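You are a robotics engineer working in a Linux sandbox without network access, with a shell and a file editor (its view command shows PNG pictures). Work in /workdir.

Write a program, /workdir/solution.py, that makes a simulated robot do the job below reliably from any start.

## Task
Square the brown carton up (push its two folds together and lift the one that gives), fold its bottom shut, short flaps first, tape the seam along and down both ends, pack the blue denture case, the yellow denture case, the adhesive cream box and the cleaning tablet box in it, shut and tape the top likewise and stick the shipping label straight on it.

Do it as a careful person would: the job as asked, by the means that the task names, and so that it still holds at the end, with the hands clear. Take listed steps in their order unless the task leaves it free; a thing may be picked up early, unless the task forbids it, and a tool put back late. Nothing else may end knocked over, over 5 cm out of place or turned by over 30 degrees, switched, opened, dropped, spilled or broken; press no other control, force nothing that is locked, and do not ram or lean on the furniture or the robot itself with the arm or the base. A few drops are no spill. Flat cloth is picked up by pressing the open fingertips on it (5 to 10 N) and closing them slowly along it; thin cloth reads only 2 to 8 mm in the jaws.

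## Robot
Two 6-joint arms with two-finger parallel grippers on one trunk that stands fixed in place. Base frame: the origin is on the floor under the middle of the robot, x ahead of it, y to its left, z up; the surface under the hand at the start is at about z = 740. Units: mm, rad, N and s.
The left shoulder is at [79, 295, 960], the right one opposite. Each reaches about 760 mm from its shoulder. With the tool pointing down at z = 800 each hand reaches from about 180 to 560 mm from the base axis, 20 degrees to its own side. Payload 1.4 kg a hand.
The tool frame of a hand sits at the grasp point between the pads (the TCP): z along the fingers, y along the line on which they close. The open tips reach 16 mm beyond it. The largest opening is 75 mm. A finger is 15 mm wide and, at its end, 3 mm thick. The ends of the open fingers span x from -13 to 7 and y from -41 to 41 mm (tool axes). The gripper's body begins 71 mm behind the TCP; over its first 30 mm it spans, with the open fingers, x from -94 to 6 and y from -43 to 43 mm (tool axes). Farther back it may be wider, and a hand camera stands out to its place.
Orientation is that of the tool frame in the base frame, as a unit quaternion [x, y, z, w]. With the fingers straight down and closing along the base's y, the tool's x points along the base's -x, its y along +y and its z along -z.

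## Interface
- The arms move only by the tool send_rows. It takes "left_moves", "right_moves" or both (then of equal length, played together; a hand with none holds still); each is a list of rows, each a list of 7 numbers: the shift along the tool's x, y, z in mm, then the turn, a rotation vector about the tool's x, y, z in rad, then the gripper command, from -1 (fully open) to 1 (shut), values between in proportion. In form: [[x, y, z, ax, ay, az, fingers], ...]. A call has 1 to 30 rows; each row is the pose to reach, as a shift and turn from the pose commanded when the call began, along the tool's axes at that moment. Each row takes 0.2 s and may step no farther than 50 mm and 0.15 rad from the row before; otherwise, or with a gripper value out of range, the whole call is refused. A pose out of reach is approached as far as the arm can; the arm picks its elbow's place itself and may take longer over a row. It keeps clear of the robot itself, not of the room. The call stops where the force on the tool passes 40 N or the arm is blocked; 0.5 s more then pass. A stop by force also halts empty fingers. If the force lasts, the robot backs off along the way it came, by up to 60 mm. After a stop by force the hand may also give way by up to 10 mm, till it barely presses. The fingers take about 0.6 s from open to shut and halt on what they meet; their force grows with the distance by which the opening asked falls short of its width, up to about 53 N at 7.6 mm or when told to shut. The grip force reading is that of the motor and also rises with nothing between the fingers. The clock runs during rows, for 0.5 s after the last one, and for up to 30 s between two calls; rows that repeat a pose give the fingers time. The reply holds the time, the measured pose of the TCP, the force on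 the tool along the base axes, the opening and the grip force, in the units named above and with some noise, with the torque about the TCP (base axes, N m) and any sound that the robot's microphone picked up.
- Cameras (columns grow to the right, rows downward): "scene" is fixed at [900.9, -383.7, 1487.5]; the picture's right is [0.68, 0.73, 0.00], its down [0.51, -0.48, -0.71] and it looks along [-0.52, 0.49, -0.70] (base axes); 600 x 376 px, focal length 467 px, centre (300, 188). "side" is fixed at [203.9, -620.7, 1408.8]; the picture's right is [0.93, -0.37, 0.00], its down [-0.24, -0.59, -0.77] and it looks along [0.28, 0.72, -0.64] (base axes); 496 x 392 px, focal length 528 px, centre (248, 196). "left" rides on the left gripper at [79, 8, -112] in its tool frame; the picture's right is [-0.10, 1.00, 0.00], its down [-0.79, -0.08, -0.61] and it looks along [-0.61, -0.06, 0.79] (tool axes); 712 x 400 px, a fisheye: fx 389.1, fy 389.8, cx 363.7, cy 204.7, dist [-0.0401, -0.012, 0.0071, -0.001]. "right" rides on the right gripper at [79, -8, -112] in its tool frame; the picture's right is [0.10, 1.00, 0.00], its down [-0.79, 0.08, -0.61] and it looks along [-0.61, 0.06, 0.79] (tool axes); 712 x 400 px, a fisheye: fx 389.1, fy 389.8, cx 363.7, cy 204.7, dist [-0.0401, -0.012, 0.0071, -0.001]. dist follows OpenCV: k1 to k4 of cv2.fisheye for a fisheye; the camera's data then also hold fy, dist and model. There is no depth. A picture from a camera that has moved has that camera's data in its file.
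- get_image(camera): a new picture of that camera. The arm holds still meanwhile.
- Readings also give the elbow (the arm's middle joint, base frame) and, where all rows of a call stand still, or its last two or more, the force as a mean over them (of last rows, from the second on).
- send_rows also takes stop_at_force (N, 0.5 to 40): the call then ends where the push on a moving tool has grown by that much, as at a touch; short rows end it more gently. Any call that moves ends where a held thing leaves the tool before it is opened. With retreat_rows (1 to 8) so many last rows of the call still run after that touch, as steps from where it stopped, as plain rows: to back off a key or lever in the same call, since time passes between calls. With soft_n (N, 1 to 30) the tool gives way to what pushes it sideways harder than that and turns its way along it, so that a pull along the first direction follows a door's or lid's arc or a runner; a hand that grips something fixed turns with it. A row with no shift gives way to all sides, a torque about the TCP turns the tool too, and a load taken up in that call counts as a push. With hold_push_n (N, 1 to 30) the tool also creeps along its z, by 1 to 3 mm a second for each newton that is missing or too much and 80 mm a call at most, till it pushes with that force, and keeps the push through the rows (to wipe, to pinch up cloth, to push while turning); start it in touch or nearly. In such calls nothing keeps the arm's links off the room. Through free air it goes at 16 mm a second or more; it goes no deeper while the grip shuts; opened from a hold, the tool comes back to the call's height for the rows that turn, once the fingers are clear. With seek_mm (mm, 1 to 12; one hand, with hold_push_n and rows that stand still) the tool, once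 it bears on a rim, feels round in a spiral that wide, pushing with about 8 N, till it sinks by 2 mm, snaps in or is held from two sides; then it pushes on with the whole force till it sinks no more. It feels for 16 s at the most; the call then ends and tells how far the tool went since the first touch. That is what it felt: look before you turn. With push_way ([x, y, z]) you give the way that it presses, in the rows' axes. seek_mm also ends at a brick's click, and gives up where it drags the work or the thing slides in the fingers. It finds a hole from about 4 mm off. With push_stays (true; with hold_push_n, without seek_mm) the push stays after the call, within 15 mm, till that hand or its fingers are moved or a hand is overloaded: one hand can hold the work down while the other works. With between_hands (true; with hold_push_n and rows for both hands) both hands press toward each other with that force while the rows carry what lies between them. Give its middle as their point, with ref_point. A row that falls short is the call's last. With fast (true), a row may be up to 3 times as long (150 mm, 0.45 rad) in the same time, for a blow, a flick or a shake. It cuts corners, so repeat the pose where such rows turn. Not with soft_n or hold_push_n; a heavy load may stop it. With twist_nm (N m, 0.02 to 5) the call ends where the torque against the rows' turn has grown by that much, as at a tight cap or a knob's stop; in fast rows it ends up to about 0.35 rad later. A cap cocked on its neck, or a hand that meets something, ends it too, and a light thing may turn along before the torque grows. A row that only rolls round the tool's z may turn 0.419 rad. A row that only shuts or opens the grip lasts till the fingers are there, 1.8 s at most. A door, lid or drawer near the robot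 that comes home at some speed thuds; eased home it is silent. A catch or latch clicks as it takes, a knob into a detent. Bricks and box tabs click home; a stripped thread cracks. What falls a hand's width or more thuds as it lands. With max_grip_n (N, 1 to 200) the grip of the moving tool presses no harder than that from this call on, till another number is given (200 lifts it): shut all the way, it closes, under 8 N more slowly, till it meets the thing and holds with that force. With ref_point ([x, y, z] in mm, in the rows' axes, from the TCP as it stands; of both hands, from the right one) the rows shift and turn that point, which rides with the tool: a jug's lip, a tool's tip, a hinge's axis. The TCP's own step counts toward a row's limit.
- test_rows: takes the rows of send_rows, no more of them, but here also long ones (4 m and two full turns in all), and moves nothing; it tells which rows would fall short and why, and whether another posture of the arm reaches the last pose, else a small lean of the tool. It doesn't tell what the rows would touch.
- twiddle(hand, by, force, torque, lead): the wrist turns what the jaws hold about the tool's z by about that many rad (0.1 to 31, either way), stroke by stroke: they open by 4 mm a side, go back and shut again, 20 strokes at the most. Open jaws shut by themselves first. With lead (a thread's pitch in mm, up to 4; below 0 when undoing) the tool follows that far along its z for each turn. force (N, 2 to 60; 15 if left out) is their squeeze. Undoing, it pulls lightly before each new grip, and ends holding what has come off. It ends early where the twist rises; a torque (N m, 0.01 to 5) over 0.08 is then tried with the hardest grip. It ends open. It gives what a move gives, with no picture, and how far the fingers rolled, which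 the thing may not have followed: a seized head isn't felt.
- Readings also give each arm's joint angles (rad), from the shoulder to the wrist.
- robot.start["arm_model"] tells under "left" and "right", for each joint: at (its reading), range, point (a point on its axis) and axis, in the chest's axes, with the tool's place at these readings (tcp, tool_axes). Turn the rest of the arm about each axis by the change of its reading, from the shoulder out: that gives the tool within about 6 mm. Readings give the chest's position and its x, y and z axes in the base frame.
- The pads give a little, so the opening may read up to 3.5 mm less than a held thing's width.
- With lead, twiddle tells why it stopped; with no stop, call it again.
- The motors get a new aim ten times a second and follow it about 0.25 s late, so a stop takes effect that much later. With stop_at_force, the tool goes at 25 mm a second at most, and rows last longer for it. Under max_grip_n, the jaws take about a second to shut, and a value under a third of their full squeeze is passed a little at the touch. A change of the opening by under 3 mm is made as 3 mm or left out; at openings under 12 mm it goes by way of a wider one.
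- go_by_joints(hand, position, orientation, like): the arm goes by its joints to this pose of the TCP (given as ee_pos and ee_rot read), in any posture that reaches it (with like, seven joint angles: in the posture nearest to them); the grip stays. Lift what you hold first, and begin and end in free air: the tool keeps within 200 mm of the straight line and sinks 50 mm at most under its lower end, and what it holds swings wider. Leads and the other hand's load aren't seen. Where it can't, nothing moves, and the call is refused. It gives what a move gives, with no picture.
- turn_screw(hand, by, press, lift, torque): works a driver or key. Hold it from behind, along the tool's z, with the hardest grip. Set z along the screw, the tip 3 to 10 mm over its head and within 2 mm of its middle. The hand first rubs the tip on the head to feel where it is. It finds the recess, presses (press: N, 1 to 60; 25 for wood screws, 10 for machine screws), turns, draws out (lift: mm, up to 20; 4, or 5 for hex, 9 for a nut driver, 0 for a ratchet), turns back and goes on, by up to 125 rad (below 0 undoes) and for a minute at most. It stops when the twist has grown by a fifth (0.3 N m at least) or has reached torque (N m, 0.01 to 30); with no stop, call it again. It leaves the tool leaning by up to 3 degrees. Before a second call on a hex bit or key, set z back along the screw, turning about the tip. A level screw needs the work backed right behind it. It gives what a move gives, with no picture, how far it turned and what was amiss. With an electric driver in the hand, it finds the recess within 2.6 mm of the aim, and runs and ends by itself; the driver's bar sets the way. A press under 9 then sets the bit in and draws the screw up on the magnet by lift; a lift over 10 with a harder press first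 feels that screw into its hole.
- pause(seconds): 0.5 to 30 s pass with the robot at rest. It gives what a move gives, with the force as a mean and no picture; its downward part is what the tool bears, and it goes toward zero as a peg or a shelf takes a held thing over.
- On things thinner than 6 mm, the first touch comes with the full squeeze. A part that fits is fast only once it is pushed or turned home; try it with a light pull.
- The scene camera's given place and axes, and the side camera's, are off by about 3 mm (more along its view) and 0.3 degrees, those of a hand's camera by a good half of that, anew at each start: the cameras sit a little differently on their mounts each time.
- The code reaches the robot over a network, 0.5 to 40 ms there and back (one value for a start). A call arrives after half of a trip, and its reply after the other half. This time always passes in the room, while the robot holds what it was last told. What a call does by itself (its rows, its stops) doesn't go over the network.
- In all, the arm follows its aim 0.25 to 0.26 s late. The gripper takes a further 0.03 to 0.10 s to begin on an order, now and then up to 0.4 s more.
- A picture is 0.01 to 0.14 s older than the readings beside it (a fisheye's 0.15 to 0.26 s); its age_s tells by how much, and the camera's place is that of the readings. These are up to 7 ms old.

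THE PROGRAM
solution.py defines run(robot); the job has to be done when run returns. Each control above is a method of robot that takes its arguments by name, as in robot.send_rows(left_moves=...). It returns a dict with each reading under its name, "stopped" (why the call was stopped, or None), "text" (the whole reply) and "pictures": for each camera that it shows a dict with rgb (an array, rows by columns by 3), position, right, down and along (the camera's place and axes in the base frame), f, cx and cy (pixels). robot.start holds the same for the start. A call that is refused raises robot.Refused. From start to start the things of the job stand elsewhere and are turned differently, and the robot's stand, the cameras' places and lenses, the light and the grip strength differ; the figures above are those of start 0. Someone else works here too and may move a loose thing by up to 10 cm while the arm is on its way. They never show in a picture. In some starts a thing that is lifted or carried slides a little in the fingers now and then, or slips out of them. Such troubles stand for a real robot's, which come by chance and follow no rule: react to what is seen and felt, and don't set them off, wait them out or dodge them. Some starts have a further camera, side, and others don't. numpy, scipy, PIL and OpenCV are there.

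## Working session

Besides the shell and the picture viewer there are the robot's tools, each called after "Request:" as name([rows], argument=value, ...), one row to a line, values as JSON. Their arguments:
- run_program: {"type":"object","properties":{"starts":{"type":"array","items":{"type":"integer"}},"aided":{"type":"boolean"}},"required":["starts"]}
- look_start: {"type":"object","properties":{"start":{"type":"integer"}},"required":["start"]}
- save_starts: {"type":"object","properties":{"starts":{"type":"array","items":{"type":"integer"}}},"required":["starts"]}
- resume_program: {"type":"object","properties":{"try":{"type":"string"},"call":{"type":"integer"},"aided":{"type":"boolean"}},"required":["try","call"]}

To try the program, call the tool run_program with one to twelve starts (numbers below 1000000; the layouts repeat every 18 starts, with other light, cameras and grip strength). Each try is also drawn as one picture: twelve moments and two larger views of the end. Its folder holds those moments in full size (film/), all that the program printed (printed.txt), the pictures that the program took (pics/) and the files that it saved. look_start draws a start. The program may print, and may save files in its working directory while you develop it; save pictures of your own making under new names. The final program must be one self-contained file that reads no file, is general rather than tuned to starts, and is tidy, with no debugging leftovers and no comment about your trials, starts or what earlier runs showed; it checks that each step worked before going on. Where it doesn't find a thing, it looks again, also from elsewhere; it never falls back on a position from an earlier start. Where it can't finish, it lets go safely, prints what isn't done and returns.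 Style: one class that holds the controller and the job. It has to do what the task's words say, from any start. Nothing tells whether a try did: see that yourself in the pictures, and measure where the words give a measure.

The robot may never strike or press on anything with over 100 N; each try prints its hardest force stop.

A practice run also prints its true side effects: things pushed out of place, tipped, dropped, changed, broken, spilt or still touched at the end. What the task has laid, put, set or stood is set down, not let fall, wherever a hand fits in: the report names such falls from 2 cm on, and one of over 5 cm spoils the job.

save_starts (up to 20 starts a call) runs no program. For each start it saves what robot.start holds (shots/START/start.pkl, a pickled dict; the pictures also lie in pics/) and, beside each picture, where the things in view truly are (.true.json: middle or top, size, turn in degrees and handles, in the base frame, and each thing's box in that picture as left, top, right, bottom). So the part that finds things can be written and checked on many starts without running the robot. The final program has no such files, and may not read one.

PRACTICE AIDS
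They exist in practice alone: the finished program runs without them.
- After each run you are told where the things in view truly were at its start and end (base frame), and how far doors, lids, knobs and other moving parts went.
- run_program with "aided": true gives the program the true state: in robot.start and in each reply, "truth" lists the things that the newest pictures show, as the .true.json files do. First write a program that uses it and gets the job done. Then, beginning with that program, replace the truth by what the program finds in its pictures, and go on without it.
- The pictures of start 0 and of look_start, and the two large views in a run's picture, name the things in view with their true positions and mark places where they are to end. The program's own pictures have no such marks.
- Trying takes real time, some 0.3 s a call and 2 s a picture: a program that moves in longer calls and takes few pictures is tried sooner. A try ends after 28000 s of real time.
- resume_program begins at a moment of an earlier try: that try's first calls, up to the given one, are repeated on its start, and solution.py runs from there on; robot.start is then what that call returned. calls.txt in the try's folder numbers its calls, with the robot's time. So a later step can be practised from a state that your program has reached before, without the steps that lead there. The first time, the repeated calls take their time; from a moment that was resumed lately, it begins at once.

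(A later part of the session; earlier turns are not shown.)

Request:
run_program(starts=[228,246,183,201,162,163,166,169,170,177,182,193], aided=true)

```text
start 228: the program ran to its end; ended at 1443 s after 1037 calls; force stops 0; side effects: none; picture: runs/098_start228/film.png
truly, at the start (base frame, mm): blue denture case middle [419.0, 524.0, 758.0], turned -60.0 degrees; brown carton inside top [252.0, 359.0, 813.0], turned -59.0 degrees; yellow denture case middle [497.0, 419.0, 758.0], turned -50.0 degrees; adhesive cream box middle [444.0, 98.0, 752.0], turned -81.0 degrees; cleaning tablet box middle [572.0, 327.0, 757.0], turned 71.0 degrees; shipping label middle [563.0, 124.0, 815.0], turned -70.0 degrees; brown carton left wall middle [275.0, 402.0, 748.0], turned to 2.0 degrees (shut 90.0, open 0.0); brown carton left bottom flap middle [206.0, 361.0, 748.0], turned to 0.0 degrees (shut 90.0, open 0.0); brown carton front bottom flap middle [216.0, 337.0, 742.0], turned to 0.0 degrees (shut 90.0, open 0.0); brown carton left top flap middle [343.0, 444.0, 748.0], turned to 0.0 degrees (shut 90.0, open 0.0); brown carton front top flap middle [359.0, 424.0, 742.0], turned to 0.0 degrees (shut 90.0, open 0.0); brown carton back wall middle [360.0, 261.0, 751.0], turned to 178.0 degrees (shut 90.0, open 0.0); brown carton back bottom flap middle [289.0, 218.0, 751.0], turned to 0.0 degrees (shut 90.0, open 0.0); red tape gun middle [197.0, 561.0, 769.0], turned 45.0 degrees; brown carton back top flap middle [432.0, 305.0, 751.0], turned to 0.0 degrees (shut 90.0, open 0.0); brown carton right wall middle [374.0, 240.0, 744.0], turned to 2.0 degrees (shut 90.0, open 0.0)
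truly, at the end (base frame, mm): brown carton middle [359.0, 238.0, 790.0], turned 24.0 degrees; cleaning tablet box middle [341.0, 194.0, 764.0], turned 25.0 degrees; shipping label middle [386.0, 169.0, 840.0], turned -66.0 degrees; red tape gun middle [198.0, 564.0, 769.0], turned 45.0 degrees; brown carton front top flap middle [374.0, 205.0, 838.0], turned to 90.2 degrees (shut 90.0, open 0.0); brown carton left top flap middle [333.0, 147.0, 834.0], turned to 89.9 degrees (shut 90.0, open 0.0); brown carton left wall middle [300.0, 133.0, 790.0], turned to 89.7 degrees (shut 90.0, open 0.0); brown carton back top flap middle [403.0, 139.0, 838.0], turned to 90.2 degrees (shut 90.0, open 0.0); brown carton right top flap middle [444.0, 197.0, 834.0], turned to 89.9 degrees (shut 90.0, open 0.0); brown carton back wall middle [418.0, 106.0, 790.0], turned to 90.3 degrees (shut 90.0, open 0.0); door lever middle [-189.0, 413.0, 1021.0], turned to -0.0 degrees (shut 0.0, open 40.0); carton leaflet middle [592.0, 571.0, 873.0], turned -48.0 degrees
truly, parts that move: brown carton left wall turns from 90 (shut) to 0 (open) degrees: 2 at the start, 2 to 135 on the way, 89.7 at the end; brown carton left bottom flap turns from 90 (shut) to 0 (open) degrees: 0 at the start, 0 to 120.5 on the way, 89.7 at the end; brown carton front bottom flap turns from 90 (shut) to 0 (open) degrees: 0 at the start, -41.1 to 90.3 on the way, 90.1 at the end; brown carton left top flap turns from 90 (shut) to 0 (open) degrees: 0 at the start, 0 to 131.3 on the way, 89.9 at the end; brown carton front top flap turns from 90 (shut) to 0 (open) degrees: 0 at the start, -40.3 to 90.4 on the way, 90.2 at the end; brown carton back wall turns from 90 (shut) to 0 (open) degrees: 178 at the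 start, 45 to 178 on the way, 90.3 at the end; brown carton back bottom flap turns from 90 (shut) to 0 (open) degrees: 0 at the start, -40 to 90 on the way, 90 at the end; brown carton back top flap turns from 90 (shut) to 0 (open) degrees: 0 at the start, -40.5 to 90.2 on the way, 90.2 at the end

start 246: the program ran to its end; ended at 1498 s after 1069 calls; force stops 0; side effects: none; picture: runs/098_start246/film.png
truly, at the start (base frame, mm): blue denture case middle [419.0, 524.0, 758.0], turned -60.0 degrees; brown carton inside top [252.0, 359.0, 813.0], turned -59.0 degrees; yellow denture case middle [497.0, 419.0, 758.0], turned -50.0 degrees; adhesive cream box middle [444.0, 98.0, 752.0], turned -81.0 degrees; cleaning tablet box middle [572.0, 327.0, 757.0], turned 71.0 degrees; shipping label middle [563.0, 124.0, 815.0], turned -70.0 degrees; brown carton left wall middle [275.0, 402.0, 748.0], turned to 2.0 degrees (shut 90.0, open 0.0); brown carton left top flap middle [343.0, 444.0, 748.0], turned to 0.0 degrees (shut 90.0, open 0.0); brown carton left bottom flap middle [206.0, 361.0, 748.0], turned to 0.0 degrees (shut 90.0, open 0.0); brown carton right bottom flap middle [305.0, 198.0, 744.0], turned to -0.0 degrees (shut 90.0, open 0.0); brown carton front top flap middle [359.0, 424.0, 742.0], turned to 0.0 degrees (shut 90.0, open 0.0); brown carton front bottom flap middle [216.0, 337.0, 742.0], turned to 0.0 degrees (shut 90.0, open 0.0); brown carton back bottom flap middle [289.0, 218.0, 751.0], turned to 0.0 degrees (shut 90.0, open 0.0); brown carton back wall middle [360.0, 261.0, 751.0], turned to 178.0 degrees (shut 90.0, open 0.0); brown carton back top flap middle [432.0, 305.0, 751.0], turned to 0.0 degrees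 (shut 90.0, open 0.0); red tape gun middle [197.0, 561.0, 769.0], turned 45.0 degrees
truly, at the end (base frame, mm): brown carton middle [356.0, 230.0, 790.0], turned 27.0 degrees; shipping label middle [387.0, 164.0, 841.0], turned -63.0 degrees; red tape gun middle [198.0, 562.0, 769.0], turned 45.0 degrees; brown carton front top flap middle [372.0, 198.0, 838.0], turned to 90.3 degrees (shut 90.0, open 0.0); brown carton left top flap middle [335.0, 138.0, 834.0], turned to 89.9 degrees (shut 90.0, open 0.0); brown carton left wall middle [303.0, 121.0, 790.0], turned to 89.7 degrees (shut 90.0, open 0.0); brown carton back top flap middle [406.0, 134.0, 838.0], turned to 89.7 degrees (shut 90.0, open 0.0); brown carton right top flap middle [444.0, 194.0, 834.0], turned to 89.9 degrees (shut 90.0, open 0.0); brown carton right wall middle [475.0, 211.0, 790.0], turned to 89.7 degrees (shut 90.0, open 0.0); brown carton back wall middle [423.0, 102.0, 790.0], turned to 90.3 degrees (shut 90.0, open 0.0); door lever middle [-189.0, 413.0, 1021.0], turned to -0.0 degrees (shut 0.0, open 40.0)
truly, parts that move: brown carton left wall turns from 90 (shut) to 0 (open) degrees: 2 at the start, 2 to 135 on the way, 89.7 at the end; brown carton left top flap turns from 90 (shut) to 0 (open) degrees: 0 at the start, 0 to 125.4 on the way, 89.9 at the end; brown carton left bottom flap turns from 90 (shut) to 0 (open) degrees: 0 at the start, 0 to 125.6 on the way, 89.6 at the end; brown carton right bottom flap turns from 90 (shut) to 0 (open) degrees: -0 at the start, -0 to 131.5 on the way, 89.7 at the end; brown carton front top flap turns from 90 (shut) to 0 (open) degrees: 0 at the start, -40.4 to 90.3 on the way, 90.3 at the end; brown carton front bottom flap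 turns from 90 (shut) to 0 (open) degrees: 0 at the start, -40.5 to 90.3 on the way, 90 at the end; brown carton back bottom flap turns from 90 (shut) to 0 (open) degrees: 0 at the start, -40.7 to 90 on the way, 90 at the end; brown carton back wall turns from 90 (shut) to 0 (open) degrees: 178 at the start, 45 to 178 on the way, 90.3 at the end

start 183: the program ran to its end; ended at 1482 s after 1074 calls; force stops 0; side effects: none; picture: runs/098_start183/film.png
truly, at the start (base frame, mm): blue denture case middle [545.0, 272.0, 758.0], turned -75.0 degrees; brown carton inside top [306.0, 206.0, 813.0], turned -76.0 degrees; yellow denture case middle [557.0, 115.0, 758.0], turned -71.0 degrees; adhesive cream box middle [379.0, -65.0, 752.0], turned 47.0 degrees; cleaning tablet box middle [660.0, -66.0, 757.0], turned 113.0 degrees; shipping label middle [522.0, -109.0, 815.0], turned -85.0 degrees; brown carton left wall middle [340.0, 241.0, 748.0], turned to 2.0 degrees (shut 90.0, open 0.0); brown carton left top flap middle [418.0, 260.0, 748.0], turned to 0.0 degrees (shut 90.0, open 0.0); brown carton front top flap middle [428.0, 237.0, 742.0], turned to 0.0 degrees (shut 90.0, open 0.0); brown carton left bottom flap middle [263.0, 221.0, 748.0], turned to 0.0 degrees (shut 90.0, open 0.0); brown carton front bottom flap middle [265.0, 196.0, 742.0], turned to 0.0 degrees (shut 90.0, open 0.0); brown carton back wall middle [381.0, 81.0, 751.0], turned to 178.0 degrees (shut 90.0, open 0.0); red tape gun middle [420.0, 433.0, 769.0], turned 4.0 degrees; brown carton back top flap middle [462.0, 101.0, 751.0], turned to 0.0 degrees (shut 90.0, open 0.0); brown carton back bottom flap middle [299.0, 60.0, 751.0], turned to 0.0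 degrees (shut 90.0, open 0.0); brown carton right wall middle [387.0, 56.0, 744.0], turned to 2.0 degrees (shut 90.0, open 0.0)
truly, at the end (base frame, mm): brown carton middle [372.0, 101.0, 790.0], turned 27.0 degrees; shipping label middle [404.0, 39.0, 840.0], turned -63.0 degrees; red tape gun middle [417.0, 433.0, 769.0], turned 4.0 degrees; brown carton front top flap middle [388.0, 69.0, 838.0], turned to 90.3 degrees (shut 90.0, open 0.0); brown carton right top flap middle [460.0, 65.0, 834.0], turned to 89.9 degrees (shut 90.0, open 0.0); brown carton right wall middle [491.0, 81.0, 790.0], turned to 89.5 degrees (shut 90.0, open 0.0); brown carton left top flap middle [351.0, 9.0, 834.0], turned to 89.9 degrees (shut 90.0, open 0.0); brown carton back top flap middle [422.0, 5.0, 838.0], turned to 90.2 degrees (shut 90.0, open 0.0); brown carton left wall middle [319.0, -7.0, 790.0], turned to 89.5 degrees (shut 90.0, open 0.0); brown carton back wall middle [438.0, -26.0, 790.0], turned to 90.5 degrees (shut 90.0, open 0.0); door lever middle [-7.0, 556.0, 1021.0], turned to -0.0 degrees (shut 0.0, open 40.0); carton leaflet middle [721.0, 260.0, 873.0], turned -81.0 degrees
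truly, parts that move: brown carton left wall turns from 90 (shut) to 0 (open) degrees: 2 at the start, 2 to 135 on the way, 89.5 at the end; brown carton left top flap turns from 90 (shut) to 0 (open) degrees: 0 at the start, 0 to 119.6 on the way, 89.9 at the end; brown carton front top flap turns from 90 (shut) to 0 (open) degrees: 0 at the start, -40.2 to 90.3 on the way, 90.3 at the end; brown carton left bottom flap turns from 90 (shut) to 0 (open) degrees: 0 at the start, 0 to 123.9 on the way, 89.7 at the end; brown carton front bottom flap turns from 90 (shut) to 0 (open) degrees: 0 at the start, -41.1 to 90.3 on the way, 90 at the end; brown carton back wall turns from 90 (shut) to 0 (open) degrees: 178 at the start, 45 to 178 on the way, 90.5 at the end; brown carton back top flap turns from 90 (shut) to 0 (open) degrees: 0 at the start, -40.7 to 90.3 on the way, 90.2 at the end; brown carton back bottom flap turns from 90 (shut) to 0 (open) degrees: 0 at the start, -40.4 to 90 on the way, 90 at the end

start 201: the program ran to its end; ended at 1407 s after 1055 calls; force stops 0; side effects: none; picture: runs/098_start201/film.png
truly, at the start (base frame, mm): blue denture case middle [545.0, 272.0, 758.0], turned -75.0 degrees; brown carton inside top [306.0, 206.0, 813.0], turned -76.0 degrees; yellow denture case middle [557.0, 115.0, 758.0], turned -71.0 degrees; adhesive cream box middle [379.0, -65.0, 752.0], turned 47.0 degrees; cleaning tablet box middle [660.0, -66.0, 757.0], turned 113.0 degrees; shipping label middle [522.0, -109.0, 815.0], turned -85.0 degrees; brown carton left wall middle [340.0, 241.0, 748.0], turned to 2.0 degrees (shut 90.0, open 0.0); brown carton left bottom flap middle [263.0, 221.0, 748.0], turned to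 0.0 degrees (shut 90.0, open 0.0); brown carton front bottom flap middle [265.0, 196.0, 742.0], turned to 0.0 degrees (shut 90.0, open 0.0); brown carton left top flap middle [418.0, 260.0, 748.0], turned to 0.0 degrees (shut 90.0, open 0.0); brown carton front top flap middle [428.0, 237.0, 742.0], turned to 0.0 degrees (shut 90.0, open 0.0); brown carton back wall middle [381.0, 81.0, 751.0], turned to 178.0 degrees (shut 90.0, open 0.0); brown carton back bottom flap middle [299.0, 60.0, 751.0], turned to 0.0 degrees (shut 90.0, open 0.0); brown carton back top flap middle [462.0, 101.0, 751.0], turned to 0.0 degrees (shut 90.0, open 0.0); brown carton right wall middle [387.0, 56.0, 744.0], turned to 2.0 degrees (shut 90.0, open 0.0); brown carton right bottom flap middle [309.0, 37.0, 744.0], turned to -0.0 degrees (shut 90.0, open 0.0)
truly, at the end (base frame, mm): brown carton middle [370.0, 97.0, 790.0], turned 26.0 degrees; shipping label middle [403.0, 35.0, 840.0], turned -64.0 degrees; red tape gun middle [428.0, 435.0, 769.0], turned 5.0 degrees; brown carton front top flap middle [385.0, 65.0, 838.0], turned to 90.3 degrees (shut 90.0, open 0.0); brown carton right top flap middle [457.0, 60.0, 834.0], turned to 90.0 degrees (shut 90.0, open 0.0); brown carton right wall middle [489.0, 76.0, 790.0], turned to 89.3 degrees (shut 90.0, open 0.0); brown carton left top flap middle [347.0, 7.0, 834.0], turned to 90.0 degrees (shut 90.0, open 0.0); brown carton back top flap middle [419.0, 1.0, 838.0], turned to 90.2 degrees (shut 90.0, open 0.0); brown carton left wall middle [315.0, -10.0, 790.0], turned to 89.3 degrees (shut 90.0, open 0.0); brown carton back wall middle [434.0, -31.0, 790.0], turned to 90.7 degrees (shut 90.0, open 0.0); door lever middle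 [-7.0, 556.0, 1021.0], turned to -0.0 degrees (shut 0.0, open 40.0); carton leaflet middle [721.0, 260.0, 873.0], turned -81.0 degrees
truly, parts that move: brown carton left wall turns from 90 (shut) to 0 (open) degrees: 2 at the start, 2 to 135 on the way, 89.3 at the end; brown carton left bottom flap turns from 90 (shut) to 0 (open) degrees: 0 at the start, 0 to 124.8 on the way, 89.7 at the end; brown carton front bottom flap turns from 90 (shut) to 0 (open) degrees: 0 at the start, -41.2 to 90.3 on the way, 90 at the end; brown carton left top flap turns from 90 (shut) to 0 (open) degrees: 0 at the start, 0 to 132.1 on the way, 90 at the end; brown carton front top flap turns from 90 (shut) to 0 (open) degrees: 0 at the start, -40.3 to 90.3 on the way, 90.3 at the end; brown carton back wall turns from 90 (shut) to 0 (open) degrees: 178 at the start, 45 to 178 on the way, 90.7 at the end; brown carton back bottom flap turns from 90 (shut) to 0 (open) degrees: 0 at the start, -40.3 to 90 on the way, 90 at the end; brown carton back top flap turns from 90 (shut) to 0 (open) degrees: 0 at the start, -40.3 to 90.3 on the way, 90.2 at the end

start 162: the program ran to its end; ended at 1486 s after 1051 calls; force stops 0; side effects: none; picture: runs/098_start162/film.png
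truly, at the start (base frame, mm): brown carton middle [465.0, 156.0, 742.0], turned -91.0 degrees; blue denture case middle [627.0, 193.0, 758.0], turned 95.0 degrees; brown carton inside top [423.0, 157.0, 813.0], turned -91.0 degrees; yellow denture case middle [643.0, 62.0, 758.0], turned -94.0 degrees; adhesive cream box middle [455.0, -222.0, 752.0], turned 178.0 degrees; cleaning tablet box middle [374.0, -121.0, 757.0], turned -22.0 degrees; shipping label middle [571.0, -196.0, 815.0], turned -91.0 degrees; brown carton left bottom flap middle [386.0, 183.0, 748.0], turned to 0.0 degrees (shut 90.0, open 0.0); brown carton front bottom flap middle [381.0, 158.0, 742.0], turned to 0.0 degrees (shut 90.0, open 0.0); brown carton left wall middle [466.0, 181.0, 748.0], turned to 2.0 degrees (shut 90.0, open 0.0); brown carton back bottom flap middle [378.0, 19.0, 751.0], turned to 0.0 degrees (shut 90.0, open 0.0); brown carton back wall middle [462.0, 16.0, 751.0], turned to 178.0 degrees (shut 90.0, open 0.0); brown carton left top flap middle [546.0, 179.0, 748.0], turned to 0.0 degrees (shut 90.0, open 0.0); brown carton right wall middle [461.0, -9.0, 744.0], turned to 2.0 degrees (shut 90.0, open 0.0); brown carton front top flap middle [549.0, 154.0, 742.0], turned to 0.0 degrees (shut 90.0, open 0.0); door lever middle [118.0, 522.0, 1021.0], turned to -0.0 degrees (shut 0.0, open 40.0)
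truly, at the end (base frame, mm): brown carton middle [398.0, 96.0, 790.0], turned 26.0 degrees; shipping label middle [425.0, 28.0, 840.0], turned -65.0 degrees; brown carton front top flap middle [413.0, 64.0, 838.0], turned to 90.2 degrees (shut 90.0, open 0.0); red tape gun middle [515.0, 366.0, 769.0], turned 3.0 degrees; brown carton left top flap middle [374.0, 5.0, 834.0], turned to 89.9 degrees (shut 90.0, open 0.0); brown carton right top flap middle [484.0, 58.0, 834.0], turned to 89.9 degrees (shut 90.0, open 0.0); brown carton back top flap middle [445.0, -1.0, 838.0], turned to 89.9 degrees (shut 90.0, open 0.0); brown carton left wall middle [342.0, -11.0, 790.0], turned to 89.9 degrees (shut 90.0, open 0.0); brown carton right wall middle [516.0, 73.0, 790.0], turned to 89.9 degrees (shut 90.0, open 0.0); brown carton back wall middle [461.0, -34.0, 790.0], turned to 90.1 degrees (shut 90.0, open 0.0); door lever middle [118.0, 522.0, 1021.0], turned to -0.0 degrees (shut 0.0, open 40.0); carton leaflet middle [794.0, 148.0, 873.0], turned -91.0 degrees
truly, parts that move: brown carton left bottom flap turns from 90 (shut) to 0 (open) degrees: 0 at the start, 0 to 127.1 on the way, 89.7 at the end; brown carton front bottom flap turns from 90 (shut) to 0 (open) degrees: 0 at the start, -41.2 to 90.3 on the way, 90 at the end; brown carton left wall turns from 90 (shut) to 0 (open) degrees: 2 at the start, 2 to 135 on the way, 89.9 at the end; brown carton back bottom flap turns from 90 (shut) to 0 (open) degrees: 0 at the start, -40.4 to 90.1 on the way, 90 at the end; brown carton back wall turns from 90 (shut) to 0 (open) degrees: 178 at the start, 45 to 178 on the way, 90.1 at the end; brown carton left top flap turns from 90 (shut) to 0 (open) degrees: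 0 at the start, 0 to 122.7 on the way, 89.9 at the end; brown carton right wall turns from 90 (shut) to 0 (open) degrees: 2 at the start, 2 to 135 on the way, 89.9 at the end; brown carton front top flap turns from 90 (shut) to 0 (open) degrees: 0 at the start, -40.1 to 90.3 on the way, 90.2 at the end

start 163: the program ran to its end; ended at 1635 s after 1238 calls; force stops 0; side effects: none; picture: runs/098_start163/film.png
truly, at the start (base frame, mm): blue denture case middle [654.0, 243.0, 758.0], turned -100.0 degrees; brown carton inside top [388.0, 163.0, 813.0], turned -74.0 degrees; yellow denture case middle [638.0, 110.0, 758.0], turned -86.0 degrees; adhesive cream box middle [358.0, -191.0, 752.0], turned -176.0 degrees; cleaning tablet box middle [685.0, -70.0, 757.0], turned 149.0 degrees; shipping label middle [636.0, -207.0, 815.0], turned -104.0 degrees; brown carton left bottom flap middle [344.0, 177.0, 748.0], turned to 0.0 degrees (shut 90.0, open 0.0); brown carton front bottom flap middle [348.0, 152.0, 742.0], turned to 0.0 degrees (shut 90.0, open 0.0); brown carton left wall middle [421.0, 199.0, 748.0], turned to 2.0 degrees (shut 90.0, open 0.0); brown carton back bottom flap middle [385.0, 17.0, 751.0], turned to 0.0 degrees (shut 90.0, open 0.0); brown carton right bottom flap middle [396.0, -6.0, 744.0], turned to -0.0 degrees (shut 90.0, open 0.0); brown carton back wall middle [466.0, 40.0, 751.0], turned to 178.0 degrees (shut 90.0, open 0.0); brown carton left top flap middle [498.0, 220.0, 748.0], turned to 0.0 degrees (shut 90.0, open 0.0); brown carton front top flap middle [509.0, 197.0, 742.0], turned to 0.0 degrees (shut 90.0, open 0.0); brown carton right wall middle [473.0, 15.0, 744.0], turned to 2.0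 degrees (shut 90.0, open 0.0); brown carton back top flap middle [547.0, 63.0, 751.0], turned to 0.0 degrees (shut 90.0, open 0.0)
truly, at the end (base frame, mm): brown carton middle [389.0, 104.0, 790.0], turned 26.0 degrees; shipping label middle [424.0, 40.0, 840.0], turned -66.0 degrees; brown carton front top flap middle [404.0, 72.0, 838.0], turned to 90.3 degrees (shut 90.0, open 0.0); brown carton right top flap middle [476.0, 66.0, 834.0], turned to 89.9 degrees (shut 90.0, open 0.0); brown carton right wall middle [508.0, 81.0, 790.0], turned to 89.7 degrees (shut 90.0, open 0.0); brown carton back top flap middle [436.0, 7.0, 838.0], turned to 90.2 degrees (shut 90.0, open 0.0); red tape gun middle [541.0, 378.0, 769.0], turned -3.0 degrees; brown carton left top flap middle [365.0, 13.0, 834.0], turned to 89.9 degrees (shut 90.0, open 0.0); brown carton back wall middle [452.0, -25.0, 790.0], turned to 90.3 degrees (shut 90.0, open 0.0); brown carton left wall middle [333.0, -3.0, 790.0], turned to 89.7 degrees (shut 90.0, open 0.0); door lever middle [138.0, 553.0, 1021.0], turned to -0.0 degrees (shut 0.0, open 40.0); carton leaflet middle [806.0, 189.0, 873.0], turned -95.0 degrees
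truly, parts that move: brown carton left bottom flap turns from 90 (shut) to 0 (open) degrees: 0 at the start, 0 to 126.3 on the way, 89.7 at the end; brown carton front bottom flap turns from 90 (shut) to 0 (open) degrees: 0 at the start, -40.7 to 90.4 on the way, 90 at the end; brown carton left wall turns from 90 (shut) to 0 (open) degrees: 2 at the start, 2 to 135 on the way, 89.7 at the end; brown carton back bottom flap turns from 90 (shut) to 0 (open) degrees: 0 at the start, -39.8 to 90 on the way, 90 at the end; brown carton right bottom flap turns from 90 (shut) to 0 (open) degrees: -0 at the start, -0 to 129.1 on the way, 89.7 at the end; brown carton back wall turns from 90 (shut) to 0 (open) degrees: 178 at the start, 45 to 178 on the way, 90.3 at the end; brown carton left top flap turns from 90 (shut) to 0 (open) degrees: 0 at the start, 0 to 117.8 on the way, 89.9 at the end; brown carton front top flap turns from 90 (shut) to 0 (open) degrees: 0 at the start, -41 to 90.3 on the way, 90.3 at the end

start 166: the program ran to its end; ended at 1685 s after 1178 calls; force stops 0; side effects: none; picture: runs/098_start166/film.png
truly, at the start (base frame, mm): blue denture case middle [664.0, 164.0, 758.0], turned -92.0 degrees; brown carton inside top [444.0, 134.0, 813.0], turned -96.0 degrees; yellow denture case middle [639.0, -38.0, 758.0], turned 8.0 degrees; adhesive cream box middle [388.0, -142.0, 752.0], turned 152.0 degrees; cleaning tablet box middle [672.0, -154.0, 757.0], turned 167.0 degrees; shipping label middle [536.0, -253.0, 815.0], turned -99.0 degrees; brown carton left bottom flap middle [409.0, 163.0, 748.0], turned to 0.0 degrees (shut 90.0, open 0.0); brown carton front bottom flap middle [403.0, 138.0, 742.0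], turned to 0.0 degrees (shut 90.0, open 0.0); brown carton back bottom flap middle [389.0, -1.0, 751.0], turned to 0.0 degrees (shut 90.0, open 0.0); brown carton left wall middle [488.0, 155.0, 748.0], turned to 2.0 degrees (shut 90.0, open 0.0); brown carton right bottom flap middle [391.0, -26.0, 744.0], turned to -0.0 degrees (shut 90.0, open 0.0); brown carton back wall middle [473.0, -9.0, 751.0], turned to 178.0 degrees (shut 90.0, open 0.0); brown carton right wall middle [470.0, -34.0, 744.0], turned to 2.0 degrees (shut 90.0, open 0.0); brown carton left top flap middle [568.0, 147.0, 748.0], turned to 0.0 degrees (shut 90.0, open 0.0); brown carton front top flap middle [570.0, 122.0, 742.0], turned to 0.0 degrees (shut 90.0, open 0.0); door lever middle [161.0, 495.0, 1021.0], turned to -0.0 degrees (shut 0.0, open 40.0)
truly, at the end (base frame, mm): brown carton middle [421.0, 88.0, 790.0], turned 19.0 degrees; shipping label middle [440.0, 18.0, 840.0], turned -72.0 degrees; brown carton front top flap middle [432.0, 54.0, 838.0], turned to 90.3 degrees (shut 90.0, open 0.0); brown carton left top flap middle [386.0, 0.0, 834.0], turned to 89.9 degrees (shut 90.0, open 0.0); brown carton right top flap middle [502.0, 40.0, 834.0], turned to 89.9 degrees (shut 90.0, open 0.0); brown carton back top flap middle [456.0, -14.0, 838.0], turned to 90.2 degrees (shut 90.0, open 0.0); red tape gun middle [562.0, 313.0, 769.0], turned -3.0 degrees; brown carton left wall middle [353.0, -12.0, 790.0], turned to 90.0 degrees (shut 90.0, open 0.0); brown carton right wall middle [536.0, 51.0, 790.0], turned to 90.0 degrees (shut 90.0, open 0.0); brown carton back wall middle [468.0, -48.0, 790.0], turned to 90.0 degrees (shut 90.0, open 0.0); brown carton left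 bottom flap middle [386.0, 0.0, 745.0], turned to 89.7 degrees (shut 90.0, open 0.0); door lever middle [161.0, 495.0, 1021.0], turned to -0.0 degrees (shut 0.0, open 40.0); carton leaflet middle [833.0, 108.0, 873.0], turned -91.0 degrees
truly, parts that move: brown carton left bottom flap turns from 90 (shut) to 0 (open) degrees: 0 at the start, 0 to 127 on the way, 89.7 at the end; brown carton front bottom flap turns from 90 (shut) to 0 (open) degrees: 0 at the start, -40.5 to 90.3 on the way, 90 at the end; brown carton back bottom flap turns from 90 (shut) to 0 (open) degrees: 0 at the start, -40.1 to 90 on the way, 90 at the end; brown carton left wall turns from 90 (shut) to 0 (open) degrees: 2 at the start, 2 to 135 on the way, 90 at the end; brown carton right bottom flap turns from 90 (shut) to 0 (open) degrees: -0 at the start, -0 to 124.6 on the way, 89.7 at the end; brown carton back wall turns from 90 (shut) to 0 (open) degrees: 178 at the start, 45 to 178 on the way, 90 at the end; brown carton right wall turns from 90 (shut) to 0 (open) degrees: 2 at the start, 2 to 135 on the way, 90 at the end; brown carton left top flap turns from 90 (shut) to 0 (open) degrees: 0 at the start, 0 to 124.3 on the way, 89.9 at the end

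start 169: the program ran to its end; ended at 1550 s after 1137 calls; force stops 0; side effects: none; picture: runs/098_start169/film.png
truly, at the start (base frame, mm): blue denture case middle [660.0, 177.0, 758.0], turned 103.0 degrees; brown carton inside top [397.0, 88.0, 813.0], turned -77.0 degrees; yellow denture case middle [657.0, -69.0, 758.0], turned -80.0 degrees; adhesive cream box middle [512.0, -220.0, 752.0], turned -176.0 degrees; cleaning tablet box middle [394.0, -278.0, 757.0], turned -178.0 degrees; shipping label middle [666.0, -229.0, 815.0], turned -113.0 degrees; brown carton left bottom flap middle [355.0, 103.0, 748.0], turned to 0.0 degrees (shut 90.0, open 0.0); brown carton front bottom flap middle [357.0, 78.0, 742.0], turned to 0.0 degrees (shut 90.0, open 0.0); brown carton left wall middle [432.0, 122.0, 748.0], turned to 2.0 degrees (shut 90.0, open 0.0); brown carton back bottom flap middle [388.0, -58.0, 751.0], turned to 0.0 degrees (shut 90.0, open 0.0); brown carton left top flap middle [510.0, 140.0, 748.0], turned to 0.0 degrees (shut 90.0, open 0.0); brown carton right bottom flap middle [398.0, -82.0, 744.0], turned to -0.0 degrees (shut 90.0, open 0.0); brown carton back wall middle [470.0, -39.0, 751.0], turned to 178.0 degrees (shut 90.0, open 0.0); brown carton front top flap middle [520.0, 116.0, 742.0], turned to 0.0 degrees (shut 90.0, open 0.0); brown carton right wall middle [476.0, -64.0, 744.0], turned to 2.0 degrees (shut 90.0, open 0.0); brown carton back top flap middle [552.0, -20.0, 751.0], turned to 0.0 degrees (shut 90.0, open 0.0)
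truly, at the end (base frame, mm): brown carton middle [413.0, 59.0, 790.0], turned 21.0 degrees; shipping label middle [436.0, -10.0, 840.0], turned -70.0 degrees; brown carton front top flap middle [426.0, 26.0, 838.0], turned to 90.3 degrees (shut 90.0, open 0.0); brown carton right top flap middle [496.0, 14.0, 834.0], turned to 89.9 degrees (shut 90.0, open 0.0); brown carton left top flap middle [382.0, -29.0, 834.0], turned to 89.9 degrees (shut 90.0, open 0.0); brown carton back top flap middle [452.0, -42.0, 838.0], turned to 90.2 degrees (shut 90.0, open 0.0); brown carton right wall middle [530.0, 26.0, 790.0], turned to 89.8 degrees (shut 90.0, open 0.0); red tape gun middle [515.0, 323.0, 769.0], turned 2.0 degrees; brown carton left wall middle [348.0, -42.0, 790.0], turned to 89.8 degrees (shut 90.0, open 0.0); brown carton back wall middle [464.0, -75.0, 790.0], turned to 90.2 degrees (shut 90.0, open 0.0); door lever middle [148.0, 471.0, 1021.0], turned to -0.0 degrees (shut 0.0, open 40.0); carton leaflet middle [820.0, 106.0, 873.0], turned -92.0 degrees
truly, parts that move: brown carton left bottom flap turns from 90 (shut) to 0 (open) degrees: 0 at the start, 0 to 121.1 on the way, 89.7 at the end; brown carton front bottom flap turns from 90 (shut) to 0 (open) degrees: 0 at the start, -42.1 to 90.3 on the way, 90 at the end; brown carton left wall turns from 90 (shut) to 0 (open) degrees: 2 at the start, 2 to 135 on the way, 89.8 at the end; brown carton back bottom flap turns from 90 (shut) to 0 (open) degrees: 0 at the start, -37.6 to 90 on the way, 90 at the end; brown carton left top flap turns from 90 (shut) to 0 (open) degrees: 0 at the start, 0 to 120.3 on the way, 89.9 at the end; brown carton right bottom flap turns from 90 (shut) to 0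 (open) degrees: -0 at the start, -0 to 126.9 on the way, 89.7 at the end; brown carton back wall turns from 90 (shut) to 0 (open) degrees: 178 at the start, 45 to 178 on the way, 90.2 at the end; brown carton front top flap turns from 90 (shut) to 0 (open) degrees: 0 at the start, -40.4 to 90.3 on the way, 90.3 at the end

start 170: the program ran to its end; ended at 1413 s after 1025 calls; force stops 0; side effects: none; picture: runs/098_start170/film.png
truly, at the start (base frame, mm): blue denture case middle [607.0, 265.0, 758.0], turned -104.0 degrees; brown carton inside top [358.0, 228.0, 813.0], turned -87.0 degrees; yellow denture case middle [599.0, 162.0, 758.0], turned -87.0 degrees; adhesive cream box middle [420.0, -134.0, 752.0], turned -11.0 degrees; cleaning tablet box middle [599.0, 31.0, 757.0], turned -82.0 degrees; shipping label middle [543.0, -112.0, 815.0], turned -110.0 degrees; brown carton left bottom flap middle [319.0, 252.0, 748.0], turned to 0.0 degrees (shut 90.0, open 0.0); brown carton front bottom flap middle [316.0, 226.0, 742.0], turned to 0.0 degrees (shut 90.0, open 0.0); brown carton left wall middle [399.0, 255.0, 748.0], turned to 2.0 degrees (shut 90.0, open 0.0); brown carton back bottom flap middle [323.0, 87.0, 751.0], turned to 0.0 degrees (shut 90.0, open 0.0); brown carton back wall middle [407.0, 90.0, 751.0], turned to 178.0 degrees (shut 90.0, open 0.0); brown carton left top flap middle [479.0, 259.0, 748.0], turned to 0.0 degrees (shut 90.0, open 0.0); brown carton front top flap middle [484.0, 234.0, 742.0], turned to 0.0 degrees (shut 90.0, open 0.0); brown carton right bottom flap middle [328.0, 62.0, 744.0], turned to -0.0 degrees (shut 90.0, open 0.0); brown carton right wall middle [408.0, 65.0, 744.0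], turned to 2.0 degrees (shut 90.0, open 0.0); brown carton back top flap middle [490.0, 94.0, 751.0], turned to 0.0 degrees (shut 90.0, open 0.0)
truly, at the end (base frame, mm): brown carton middle [364.0, 113.0, 790.0], turned 27.0 degrees; brown carton inside top [397.0, 49.0, 748.0], turned 27.0 degrees; shipping label middle [404.0, 49.0, 840.0], turned -64.0 degrees; red tape gun middle [488.0, 464.0, 769.0], turned -5.0 degrees; brown carton front top flap middle [380.0, 81.0, 838.0], turned to 90.2 degrees (shut 90.0, open 0.0); brown carton right top flap middle [452.0, 77.0, 834.0], turned to 89.9 degrees (shut 90.0, open 0.0); brown carton right wall middle [483.0, 93.0, 790.0], turned to 89.7 degrees (shut 90.0, open 0.0); brown carton front bottom flap middle [380.0, 81.0, 742.0], turned to 90.0 degrees (shut 90.0, open 0.0); brown carton left top flap middle [343.0, 21.0, 834.0], turned to 89.9 degrees (shut 90.0, open 0.0); brown carton back top flap middle [414.0, 17.0, 838.0], turned to 90.1 degrees (shut 90.0, open 0.0); brown carton left wall middle [311.0, 4.0, 790.0], turned to 89.7 degrees (shut 90.0, open 0.0); brown carton back wall middle [430.0, -15.0, 790.0], turned to 90.3 degrees (shut 90.0, open 0.0); door lever middle [81.0, 620.0, 1021.0], turned to -0.0 degrees (shut 0.0, open 40.0); carton leaflet middle [767.0, 278.0, 873.0], turned -93.0 degrees
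truly, parts that move: brown carton left bottom flap turns from 90 (shut) to 0 (open) degrees: 0 at the start, 0 to 124.1 on the way, 89.7 at the end; brown carton front bottom flap turns from 90 (shut) to 0 (open) degrees: 0 at the start, -40.9 to 90.3 on the way, 90 at the end; brown carton left wall turns from 90 (shut) to 0 (open) degrees: 2 at the start, 2 to 135 on the way, 89.7 at the end; brown carton back bottom flap turns from 90 (shut) to 0 (open) degrees: 0 at the start, -40.6 to 90 on the way, 90 at the end; brown carton back wall turns from 90 (shut) to 0 (open) degrees: 178 at the start, 45 to 178 on the way, 90.3 at the end; brown carton left top flap turns from 90 (shut) to 0 (open) degrees: 0 at the start, 0 to 121.1 on the way, 89.9 at the end; brown carton front top flap turns from 90 (shut) to 0 (open) degrees: 0 at the start, -40.3 to 90.4 on the way, 90.2 at the end; brown carton right bottom flap turns from 90 (shut) to 0 (open) degrees: -0 at the start, -0 to 124.7 on the way, 89.7 at the end

start 177: the program ran to its end; ended at 1431 s after 1044 calls; force stops 0; side effects: none; picture: runs/098_start177/film.png
truly, at the start (base frame, mm): blue denture case middle [500.0, 223.0, 758.0], turned -108.0 degrees; brown carton inside top [260.0, 135.0, 813.0], turned -83.0 degrees; yellow denture case middle [506.0, 123.0, 758.0], turned 10.0 degrees; adhesive cream box middle [371.0, -131.0, 752.0], turned 11.0 degrees; cleaning tablet box middle [504.0, -69.0, 757.0], turned 49.0 degrees; shipping label middle [497.0, -210.0, 815.0], turned -112.0 degrees; brown carton left top flap middle [378.0, 174.0, 748.0], turned to 0.0 degrees (shut 90.0, open 0.0); brown carton left wall middle [299.0, 165.0, 748.0], turned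 to 2.0 degrees (shut 90.0, open 0.0); brown carton front top flap middle [385.0, 150.0, 742.0], turned to 0.0 degrees (shut 90.0, open 0.0); brown carton left bottom flap middle [219.0, 155.0, 748.0], turned to 0.0 degrees (shut 90.0, open 0.0); red tape gun middle [355.0, 354.0, 769.0], turned 4.0 degrees; brown carton front bottom flap middle [218.0, 130.0, 742.0], turned to 0.0 degrees (shut 90.0, open 0.0); brown carton back top flap middle [402.0, 11.0, 751.0], turned to 0.0 degrees (shut 90.0, open 0.0); brown carton back wall middle [318.0, 1.0, 751.0], turned to 178.0 degrees (shut 90.0, open 0.0); brown carton right top flap middle [401.0, -15.0, 744.0], turned to -0.0 degrees (shut 90.0, open 0.0); brown carton right wall middle [322.0, -24.0, 744.0], turned to 2.0 degrees (shut 90.0, open 0.0)
truly, at the end (base frame, mm): brown carton middle [395.0, 78.0, 790.0], turned 23.0 degrees; shipping label middle [428.0, 11.0, 840.0], turned -67.0 degrees; red tape gun middle [354.0, 354.0, 769.0], turned 3.0 degrees; brown carton front top flap middle [409.0, 45.0, 838.0], turned to 90.2 degrees (shut 90.0, open 0.0); brown carton left top flap middle [367.0, -12.0, 834.0], turned to 89.9 degrees (shut 90.0, open 0.0); brown carton left wall middle [334.0, -26.0, 790.0], turned to 89.5 degrees (shut 90.0, open 0.0); brown carton right top flap middle [480.0, 36.0, 834.0], turned to 89.9 degrees (shut 90.0, open 0.0); brown carton back top flap middle [438.0, -21.0, 838.0], turned to 90.1 degrees (shut 90.0, open 0.0); brown carton right wall middle [513.0, 50.0, 790.0], turned to 89.5 degrees (shut 90.0, open 0.0); door lever middle [-25.0, 502.0, 1021.0], turned to -0.0 degrees (shut 0.0, open 40.0); brown carton back wall middle [452.0, -54.0, 790.0], turned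 to 90.5 degrees (shut 90.0, open 0.0)
truly, parts that move: brown carton left top flap turns from 90 (shut) to 0 (open) degrees: 0 at the start, -0.6 to 120.2 on the way, 89.9 at the end; brown carton left wall turns from 90 (shut) to 0 (open) degrees: 2 at the start, 2 to 135 on the way, 89.5 at the end; brown carton front top flap turns from 90 (shut) to 0 (open) degrees: 0 at the start, -41.3 to 90.3 on the way, 90.2 at the end; brown carton left bottom flap turns from 90 (shut) to 0 (open) degrees: 0 at the start, 0 to 119.7 on the way, 89.7 at the end; brown carton front bottom flap turns from 90 (shut) to 0 (open) degrees: 0 at the start, -41.2 to 90.4 on the way, 90.1 at the end; brown carton back top flap turns from 90 (shut) to 0 (open) degrees: 0 at the start, -39.9 to 90.1 on the way, 90.1 at the end; brown carton back wall turns from 90 (shut) to 0 (open) degrees: 178 at the start, 45 to 178 on the way, 90.5 at the end; brown carton right top flap turns from 90 (shut) to 0 (open) degrees: -0 at the start, -0 to 116.5 on the way, 89.9 at the end

start 182: the program ran to its end; ended at 1440 s after 1041 calls; force stops 0; side effects: none; picture: runs/098_start182/film.png
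truly, at the start (base frame, mm): blue denture case middle [592.0, 206.0, 758.0], turned -112.0 degrees; brown carton inside top [325.0, 122.0, 813.0], turned -102.0 degrees; yellow denture case middle [577.0, 57.0, 758.0], turned -8.0 degrees; adhesive cream box middle [374.0, -207.0, 752.0], turned 148.0 degrees; cleaning tablet box middle [511.0, -46.0, 757.0], turned -92.0 degrees; shipping label middle [535.0, -207.0, 815.0], turned -126.0 degrees; brown carton right wall middle [332.0, -49.0, 744.0], turned to 2.0 degrees (shut 90.0, open 0.0); brown carton back wall middle [337.0, -24.0, 751.0], turned to 178.0 degrees (shut 90.0, open 0.0); brown carton left wall middle [371.0, 138.0, 748.0], turned to 2.0 degrees (shut 90.0, open 0.0); brown carton right top flap middle [410.0, -65.0, 744.0], turned to -0.0 degrees (shut 90.0, open 0.0); brown carton right bottom flap middle [254.0, -32.0, 744.0], turned to -0.0 degrees (shut 90.0, open 0.0); brown carton left bottom flap middle [293.0, 154.0, 748.0], turned to 0.0 degrees (shut 90.0, open 0.0); brown carton back top flap middle [419.0, -41.0, 751.0], turned to 0.0 degrees (shut 90.0, open 0.0); brown carton back bottom flap middle [255.0, -7.0, 751.0], turned to 0.0 degrees (shut 90.0, open 0.0); brown carton left top flap middle [449.0, 122.0, 748.0], turned to 0.0 degrees (shut 90.0, open 0.0); brown carton front bottom flap middle [284.0, 130.0, 742.0], turned to 0.0 degrees (shut 90.0, open 0.0)
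truly, at the end (base frame, mm): brown carton middle [369.0, 93.0, 790.0], turned 27.0 degrees; shipping label middle [410.0, 34.0, 840.0], turned -64.0 degrees; red tape gun middle [460.0, 372.0, 769.0], turned 2.0 degrees; brown carton front top flap middle [385.0, 61.0, 838.0], turned to 90.2 degrees (shut 90.0, open 0.0); brown carton right top flap middle [457.0, 56.0, 834.0], turned to 89.9 degrees (shut 90.0, open 0.0); brown carton left top flap middle [347.0, 2.0, 834.0], turned to 89.9 degrees (shut 90.0, open 0.0); brown carton back top flap middle [419.0, -3.0, 838.0], turned to 90.1 degrees (shut 90.0, open 0.0); brown carton right wall middle [489.0, 73.0, 790.0], turned to 89.3 degrees (shut 90.0, open 0.0); brown carton left wall middle [316.0, -15.0, 790.0], turned to 89.3 degrees (shut 90.0, open 0.0); brown carton back wall middle [435.0, -35.0, 790.0], turned to 90.7 degrees (shut 90.0, open 0.0); door lever middle [77.0, 525.0, 1021.0], turned to -0.0 degrees (shut 0.0, open 40.0); carton leaflet middle [751.0, 124.0, 873.0], turned -94.0 degrees
truly, parts that move: brown carton right wall turns from 90 (shut) to 0 (open) degrees: 2 at the start, 2 to 135 on the way, 89.3 at the end; brown carton back wall turns from 90 (shut) to 0 (open) degrees: 178 at the start, 45 to 178 on the way, 90.7 at the end; brown carton left wall turns from 90 (shut) to 0 (open) degrees: 2 at the start, 2 to 135 on the way, 89.3 at the end; brown carton right top flap turns from 90 (shut) to 0 (open) degrees: -0 at the start, -0 to 126 on the way, 89.9 at the end; brown carton right bottom flap turns from 90 (shut) to 0 (open) degrees: -0 at the start, -0 to 128.5 on the way, 89.7 at the end; brown carton left bottom flap turns from 90 (shut) to 0 (open) degrees: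 0 at the start, 0 to 125.3 on the way, 89.6 at the end; brown carton back top flap turns from 90 (shut) to 0 (open) degrees: 0 at the start, -40.4 to 90.1 on the way, 90.1 at the end; brown carton back bottom flap turns from 90 (shut) to 0 (open) degrees: 0 at the start, -40.9 to 90 on the way, 90 at the end

start 193: the program ran to its end; ended at 1761 s after 1206 calls; force stops 0; side effects: none; picture: runs/098_start193/film.png
truly, at the start (base frame, mm): blue denture case middle [607.0, 268.0, 758.0], turned -48.0 degrees; brown carton inside top [363.0, 169.0, 813.0], turned -82.0 degrees; yellow denture case middle [635.0, 147.0, 758.0], turned -91.0 degrees; adhesive cream box middle [548.0, -145.0, 752.0], turned 93.0 degrees; cleaning tablet box middle [643.0, 51.0, 757.0], turned 2.0 degrees; shipping label middle [632.0, -140.0, 815.0], turned -106.0 degrees; brown carton left bottom flap middle [322.0, 189.0, 748.0], turned to 0.0 degrees (shut 90.0, open 0.0); brown carton front bottom flap middle [322.0, 164.0, 742.0], turned to 0.0 degrees (shut 90.0, open 0.0); brown carton left wall middle [401.0, 200.0, 748.0], turned to 2.0 degrees (shut 90.0, open 0.0); brown carton left top flap middle [480.0, 211.0, 748.0], turned to 0.0 degrees (shut 90.0, open 0.0); brown carton front top flap middle [488.0, 186.0, 742.0], turned to 0.0 degrees (shut 90.0, open 0.0); brown carton back bottom flap middle [340.0, 25.0, 751.0], turned to 0.0 degrees (shut 90.0, open 0.0); brown carton back wall middle [424.0, 36.0, 751.0], turned to 178.0 degrees (shut 90.0, open 0.0); brown carton right bottom flap middle [348.0, 1.0, 744.0], turned to -0.0 degrees (shut 90.0, open 0.0); door lever middle [92.0, 557.0, 1021.0], turned to -0.0 degrees (shut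 0.0, open 40.0); brown carton right wall middle [427.0, 11.0, 744.0], turned to 2.0 degrees (shut 90.0, open 0.0)
truly, at the end (base frame, mm): brown carton middle [394.0, 108.0, 790.0], turned 24.0 degrees; shipping label middle [424.0, 40.0, 840.0], turned -66.0 degrees; red tape gun middle [502.0, 451.0, 769.0], turned 8.0 degrees; brown carton front top flap middle [408.0, 75.0, 838.0], turned to 90.2 degrees (shut 90.0, open 0.0); brown carton right top flap middle [479.0, 68.0, 834.0], turned to 90.0 degrees (shut 90.0, open 0.0); brown carton right wall middle [512.0, 82.0, 790.0], turned to 89.9 degrees (shut 90.0, open 0.0); brown carton left top flap middle [368.0, 17.0, 834.0], turned to 90.0 degrees (shut 90.0, open 0.0); brown carton back top flap middle [438.0, 10.0, 838.0], turned to 90.3 degrees (shut 90.0, open 0.0); brown carton left wall middle [335.0, 2.0, 790.0], turned to 89.9 degrees (shut 90.0, open 0.0); brown carton back wall middle [453.0, -23.0, 790.0], turned to 90.1 degrees (shut 90.0, open 0.0); door lever middle [92.0, 557.0, 1021.0], turned to -0.0 degrees (shut 0.0, open 40.0); carton leaflet middle [802.0, 237.0, 873.0], turned -88.0 degrees
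truly, parts that move: brown carton left bottom flap turns from 90 (shut) to 0 (open) degrees: 0 at the start, 0 to 123.7 on the way, 89.7 at the end; brown carton front bottom flap turns from 90 (shut) to 0 (open) degrees: 0 at the start, -40.7 to 90.3 on the way, 90 at the end; brown carton left wall turns from 90 (shut) to 0 (open) degrees: 2 at the start, 2 to 135 on the way, 89.9 at the end; brown carton left top flap turns from 90 (shut) to 0 (open) degrees: 0 at the start, 0 to 111.7 on the way, 90 at the end; brown carton front top flap turns from 90 (shut) to 0 (open) degrees: 0 at the start, -39.8 to 90.3 on the way, 90.2 at the end; brown carton back bottom flap turns from 90 (shut) to 0 (open) degrees: 0 at the start, -40.3 to 90.1 on the way, 90 at the end; brown carton back wall turns from 90 (shut) to 0 (open) degrees: 178 at the start, 45 to 178 on the way, 90.1 at the end; brown carton right bottom flap turns from 90 (shut) to 0 (open) degrees: -0 at the start, -0 to 127.9 on the way, 89.7 at the end
```

```bash
cd /workdir; cat runs/098_start*/printed.txt; python3 dg.py 098 | cut -c1-260
```

```text
== 162 (L0): Sq91 G143 Up165 |L187 sh187 mv187 sp205 lo251 ho307 g329 t343 <2/2/8/2/0S> Tu441 Tu470 sp497 T512 Y542 mv542 {MOVED 560 yellow denture case [-66. 3. 0.] 0 [76, 410]} mv562 B610 B644 C676 |L705 sh705 lo733 ho789 g811 t824 <2/3/8/2/2SS> La922 rg1022
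== 163 (L1): Sq92 G146 Up168 |L191 sh191 mv191 sp209 lo253 ho310 g332 t345 <2/2/8/2/0S> Tu442 Tu470 sp498 Y513 mv513 B568 B601 T633 mv633 T683 C714 |L743 sh743 mv743 lo787 ho843 g866 t879 <2/2/8/1/0S> ho976 g998 t1011 <2/3/8/2/2SS> La1109 rg1209 END1238
== 166 (L4): Sq90 G143 Up165 |L188 sh188 mv188 sp206 lo250 ho306 g328 t341 <2/2/8/2/1S> Tu438 Tu466 sp493 T508 T540 {551 stopped in row 8 (right hand): the held thing left the tool; the comma} T569 Y599 mv599 B648 mv648 {676 stopped in row 5 (left hand): the h
== 169 (L7): Sq90 G145 Up167 |L190 sh190 mv190 sp207 lo251 ho307 g329 t342 <2/2/8/2/1S> Tu439 Tu467 {MOVED 489 brown carton [ 14. -23. 0.] -3 [225, 301]} sp494 T509 B538 mv538 B588 Y619 mv619 {MISSED 75.0} {MOVED 648 yellow denture case [-44. -24. -1.] -2 [425
== 170 (L8): Sq91 G143 Up165 |L188 sh188 mv188 sp207 lo251 ho307 g329 t342 <2/3/7/2/0S> Tu440 Tu468 sp496 T511 B542 Y573 C603 {614 stopped in row 9 (right hand): the held thing left the tool; the comma} C632 |L661 sh661 mv661 lo706 ho762 g784 t798 <2/3/8/1/2SS
== 177 (L15): Sq91 G145 Up167 {MOVED 174 brown carton [14. 3. 2.] 5 [230, 372]} |L190 sh190 mv190 sp208 lo253 ho309 g331 t344 <2/2/8/3/0S> Tu442 Tu471 sp499 Y514 B545 T576 mv576 C623 |L653 sh653 mv653 lo697 ho753 {BLOCKED 764 25.3} g774 t788 <1/3S/2/3/8/1/2SS>
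== 182 (L2): Sq92 {MOVED 133 brown carton [ -4. -12. 0.] 0 [283, 244]} G140 Up162 |L184 sh184 mv184 sp202 lo246 ho302 g325 t338 <2/2/8/2/0S> Tu437 Tu467 {MOVED 489 brown carton [ 28. -18. 0.] -7 [220, 302]} sp494 B509 Y539 mv539 T587 C618 |L646 sh646 mv646 lo6
   !!789 REGRIP
   <2/2/8/2/1SS> La910 rg1012 END1041
== 183 (L3): Sq91 {MOVED 137 brown carton [ 4. -13. 0.] 0 [289, 240]} G144 Up166 |L189 sh189 mv189 sp207 lo249 ho305 g328 t341 <2/3/8/2/1S> Tu438 Tu467 sp494 B509 Y540 T578 mv578 T634 C665 mv665 |L710 sh710 mv710 lo754 ho810 g833 t847 <2/3/8/2/0S> La945 rg1045
== 193 (L13): Sq91 G144 Up166 |L189 sh189 mv189 sp207 lo251 ho309 g332 t346 <2/4/8/2/0S> Tu444 {MOVED 468 brown carton [-10. 17. 0.] 3 [236, 268]} Tu473 sp501 B516 mv516 Y563 Y596 T628 mv628 T678 mv678 T729 C761 mv761 C817 |L846 sh846 mv846 lo890 ho946 g968 t9
== 201 (L3): Sq90 {MOVED 137 brown carton [ 4. -14. 0.] 0 [290, 237]} G144 Up166 |L189 sh189 mv189 sp208 lo253 ho312 g335 t348 <2/2/8/2/1S> Tu447 Tu476 sp503 B518 Y549 T578 mv578 {604 the left upper arm leant on something, up to 7 N} T629 C660 |L690 sh690 mv69
== 228 (L12): Sq91 G146 Up168 |L192 sh192 mv192 sp210 lo255 ho311 g334 t348 <1/3/2/3/8/2/1S> Tu476 Tu507 sp535 T550 Y581 B610 C642 |L671 sh671 mv671 lo715 ho771 g796 t810 <2/3/8/2/1S> La908 rg1008 END1037
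== 246 (L12): Sq91 G146 Up168 |L190 sh190 mv190 {MOVED 197 adhesive cream box [ 0. -15. 0.] 5 [456, 314]} sp208 lo254 ho311 {BLOCKED 322 25.7} g332 t346 
   !!354 REGRIP
   <1/3S/2/3/8/3/0S> Tu507 Tu537 sp565 T580 B610 Y643 C672 |L704 sh704 mv704 lo750 ho806 g829 t843 <2/4/7/2/1S> La941 rg1040 END1069
```

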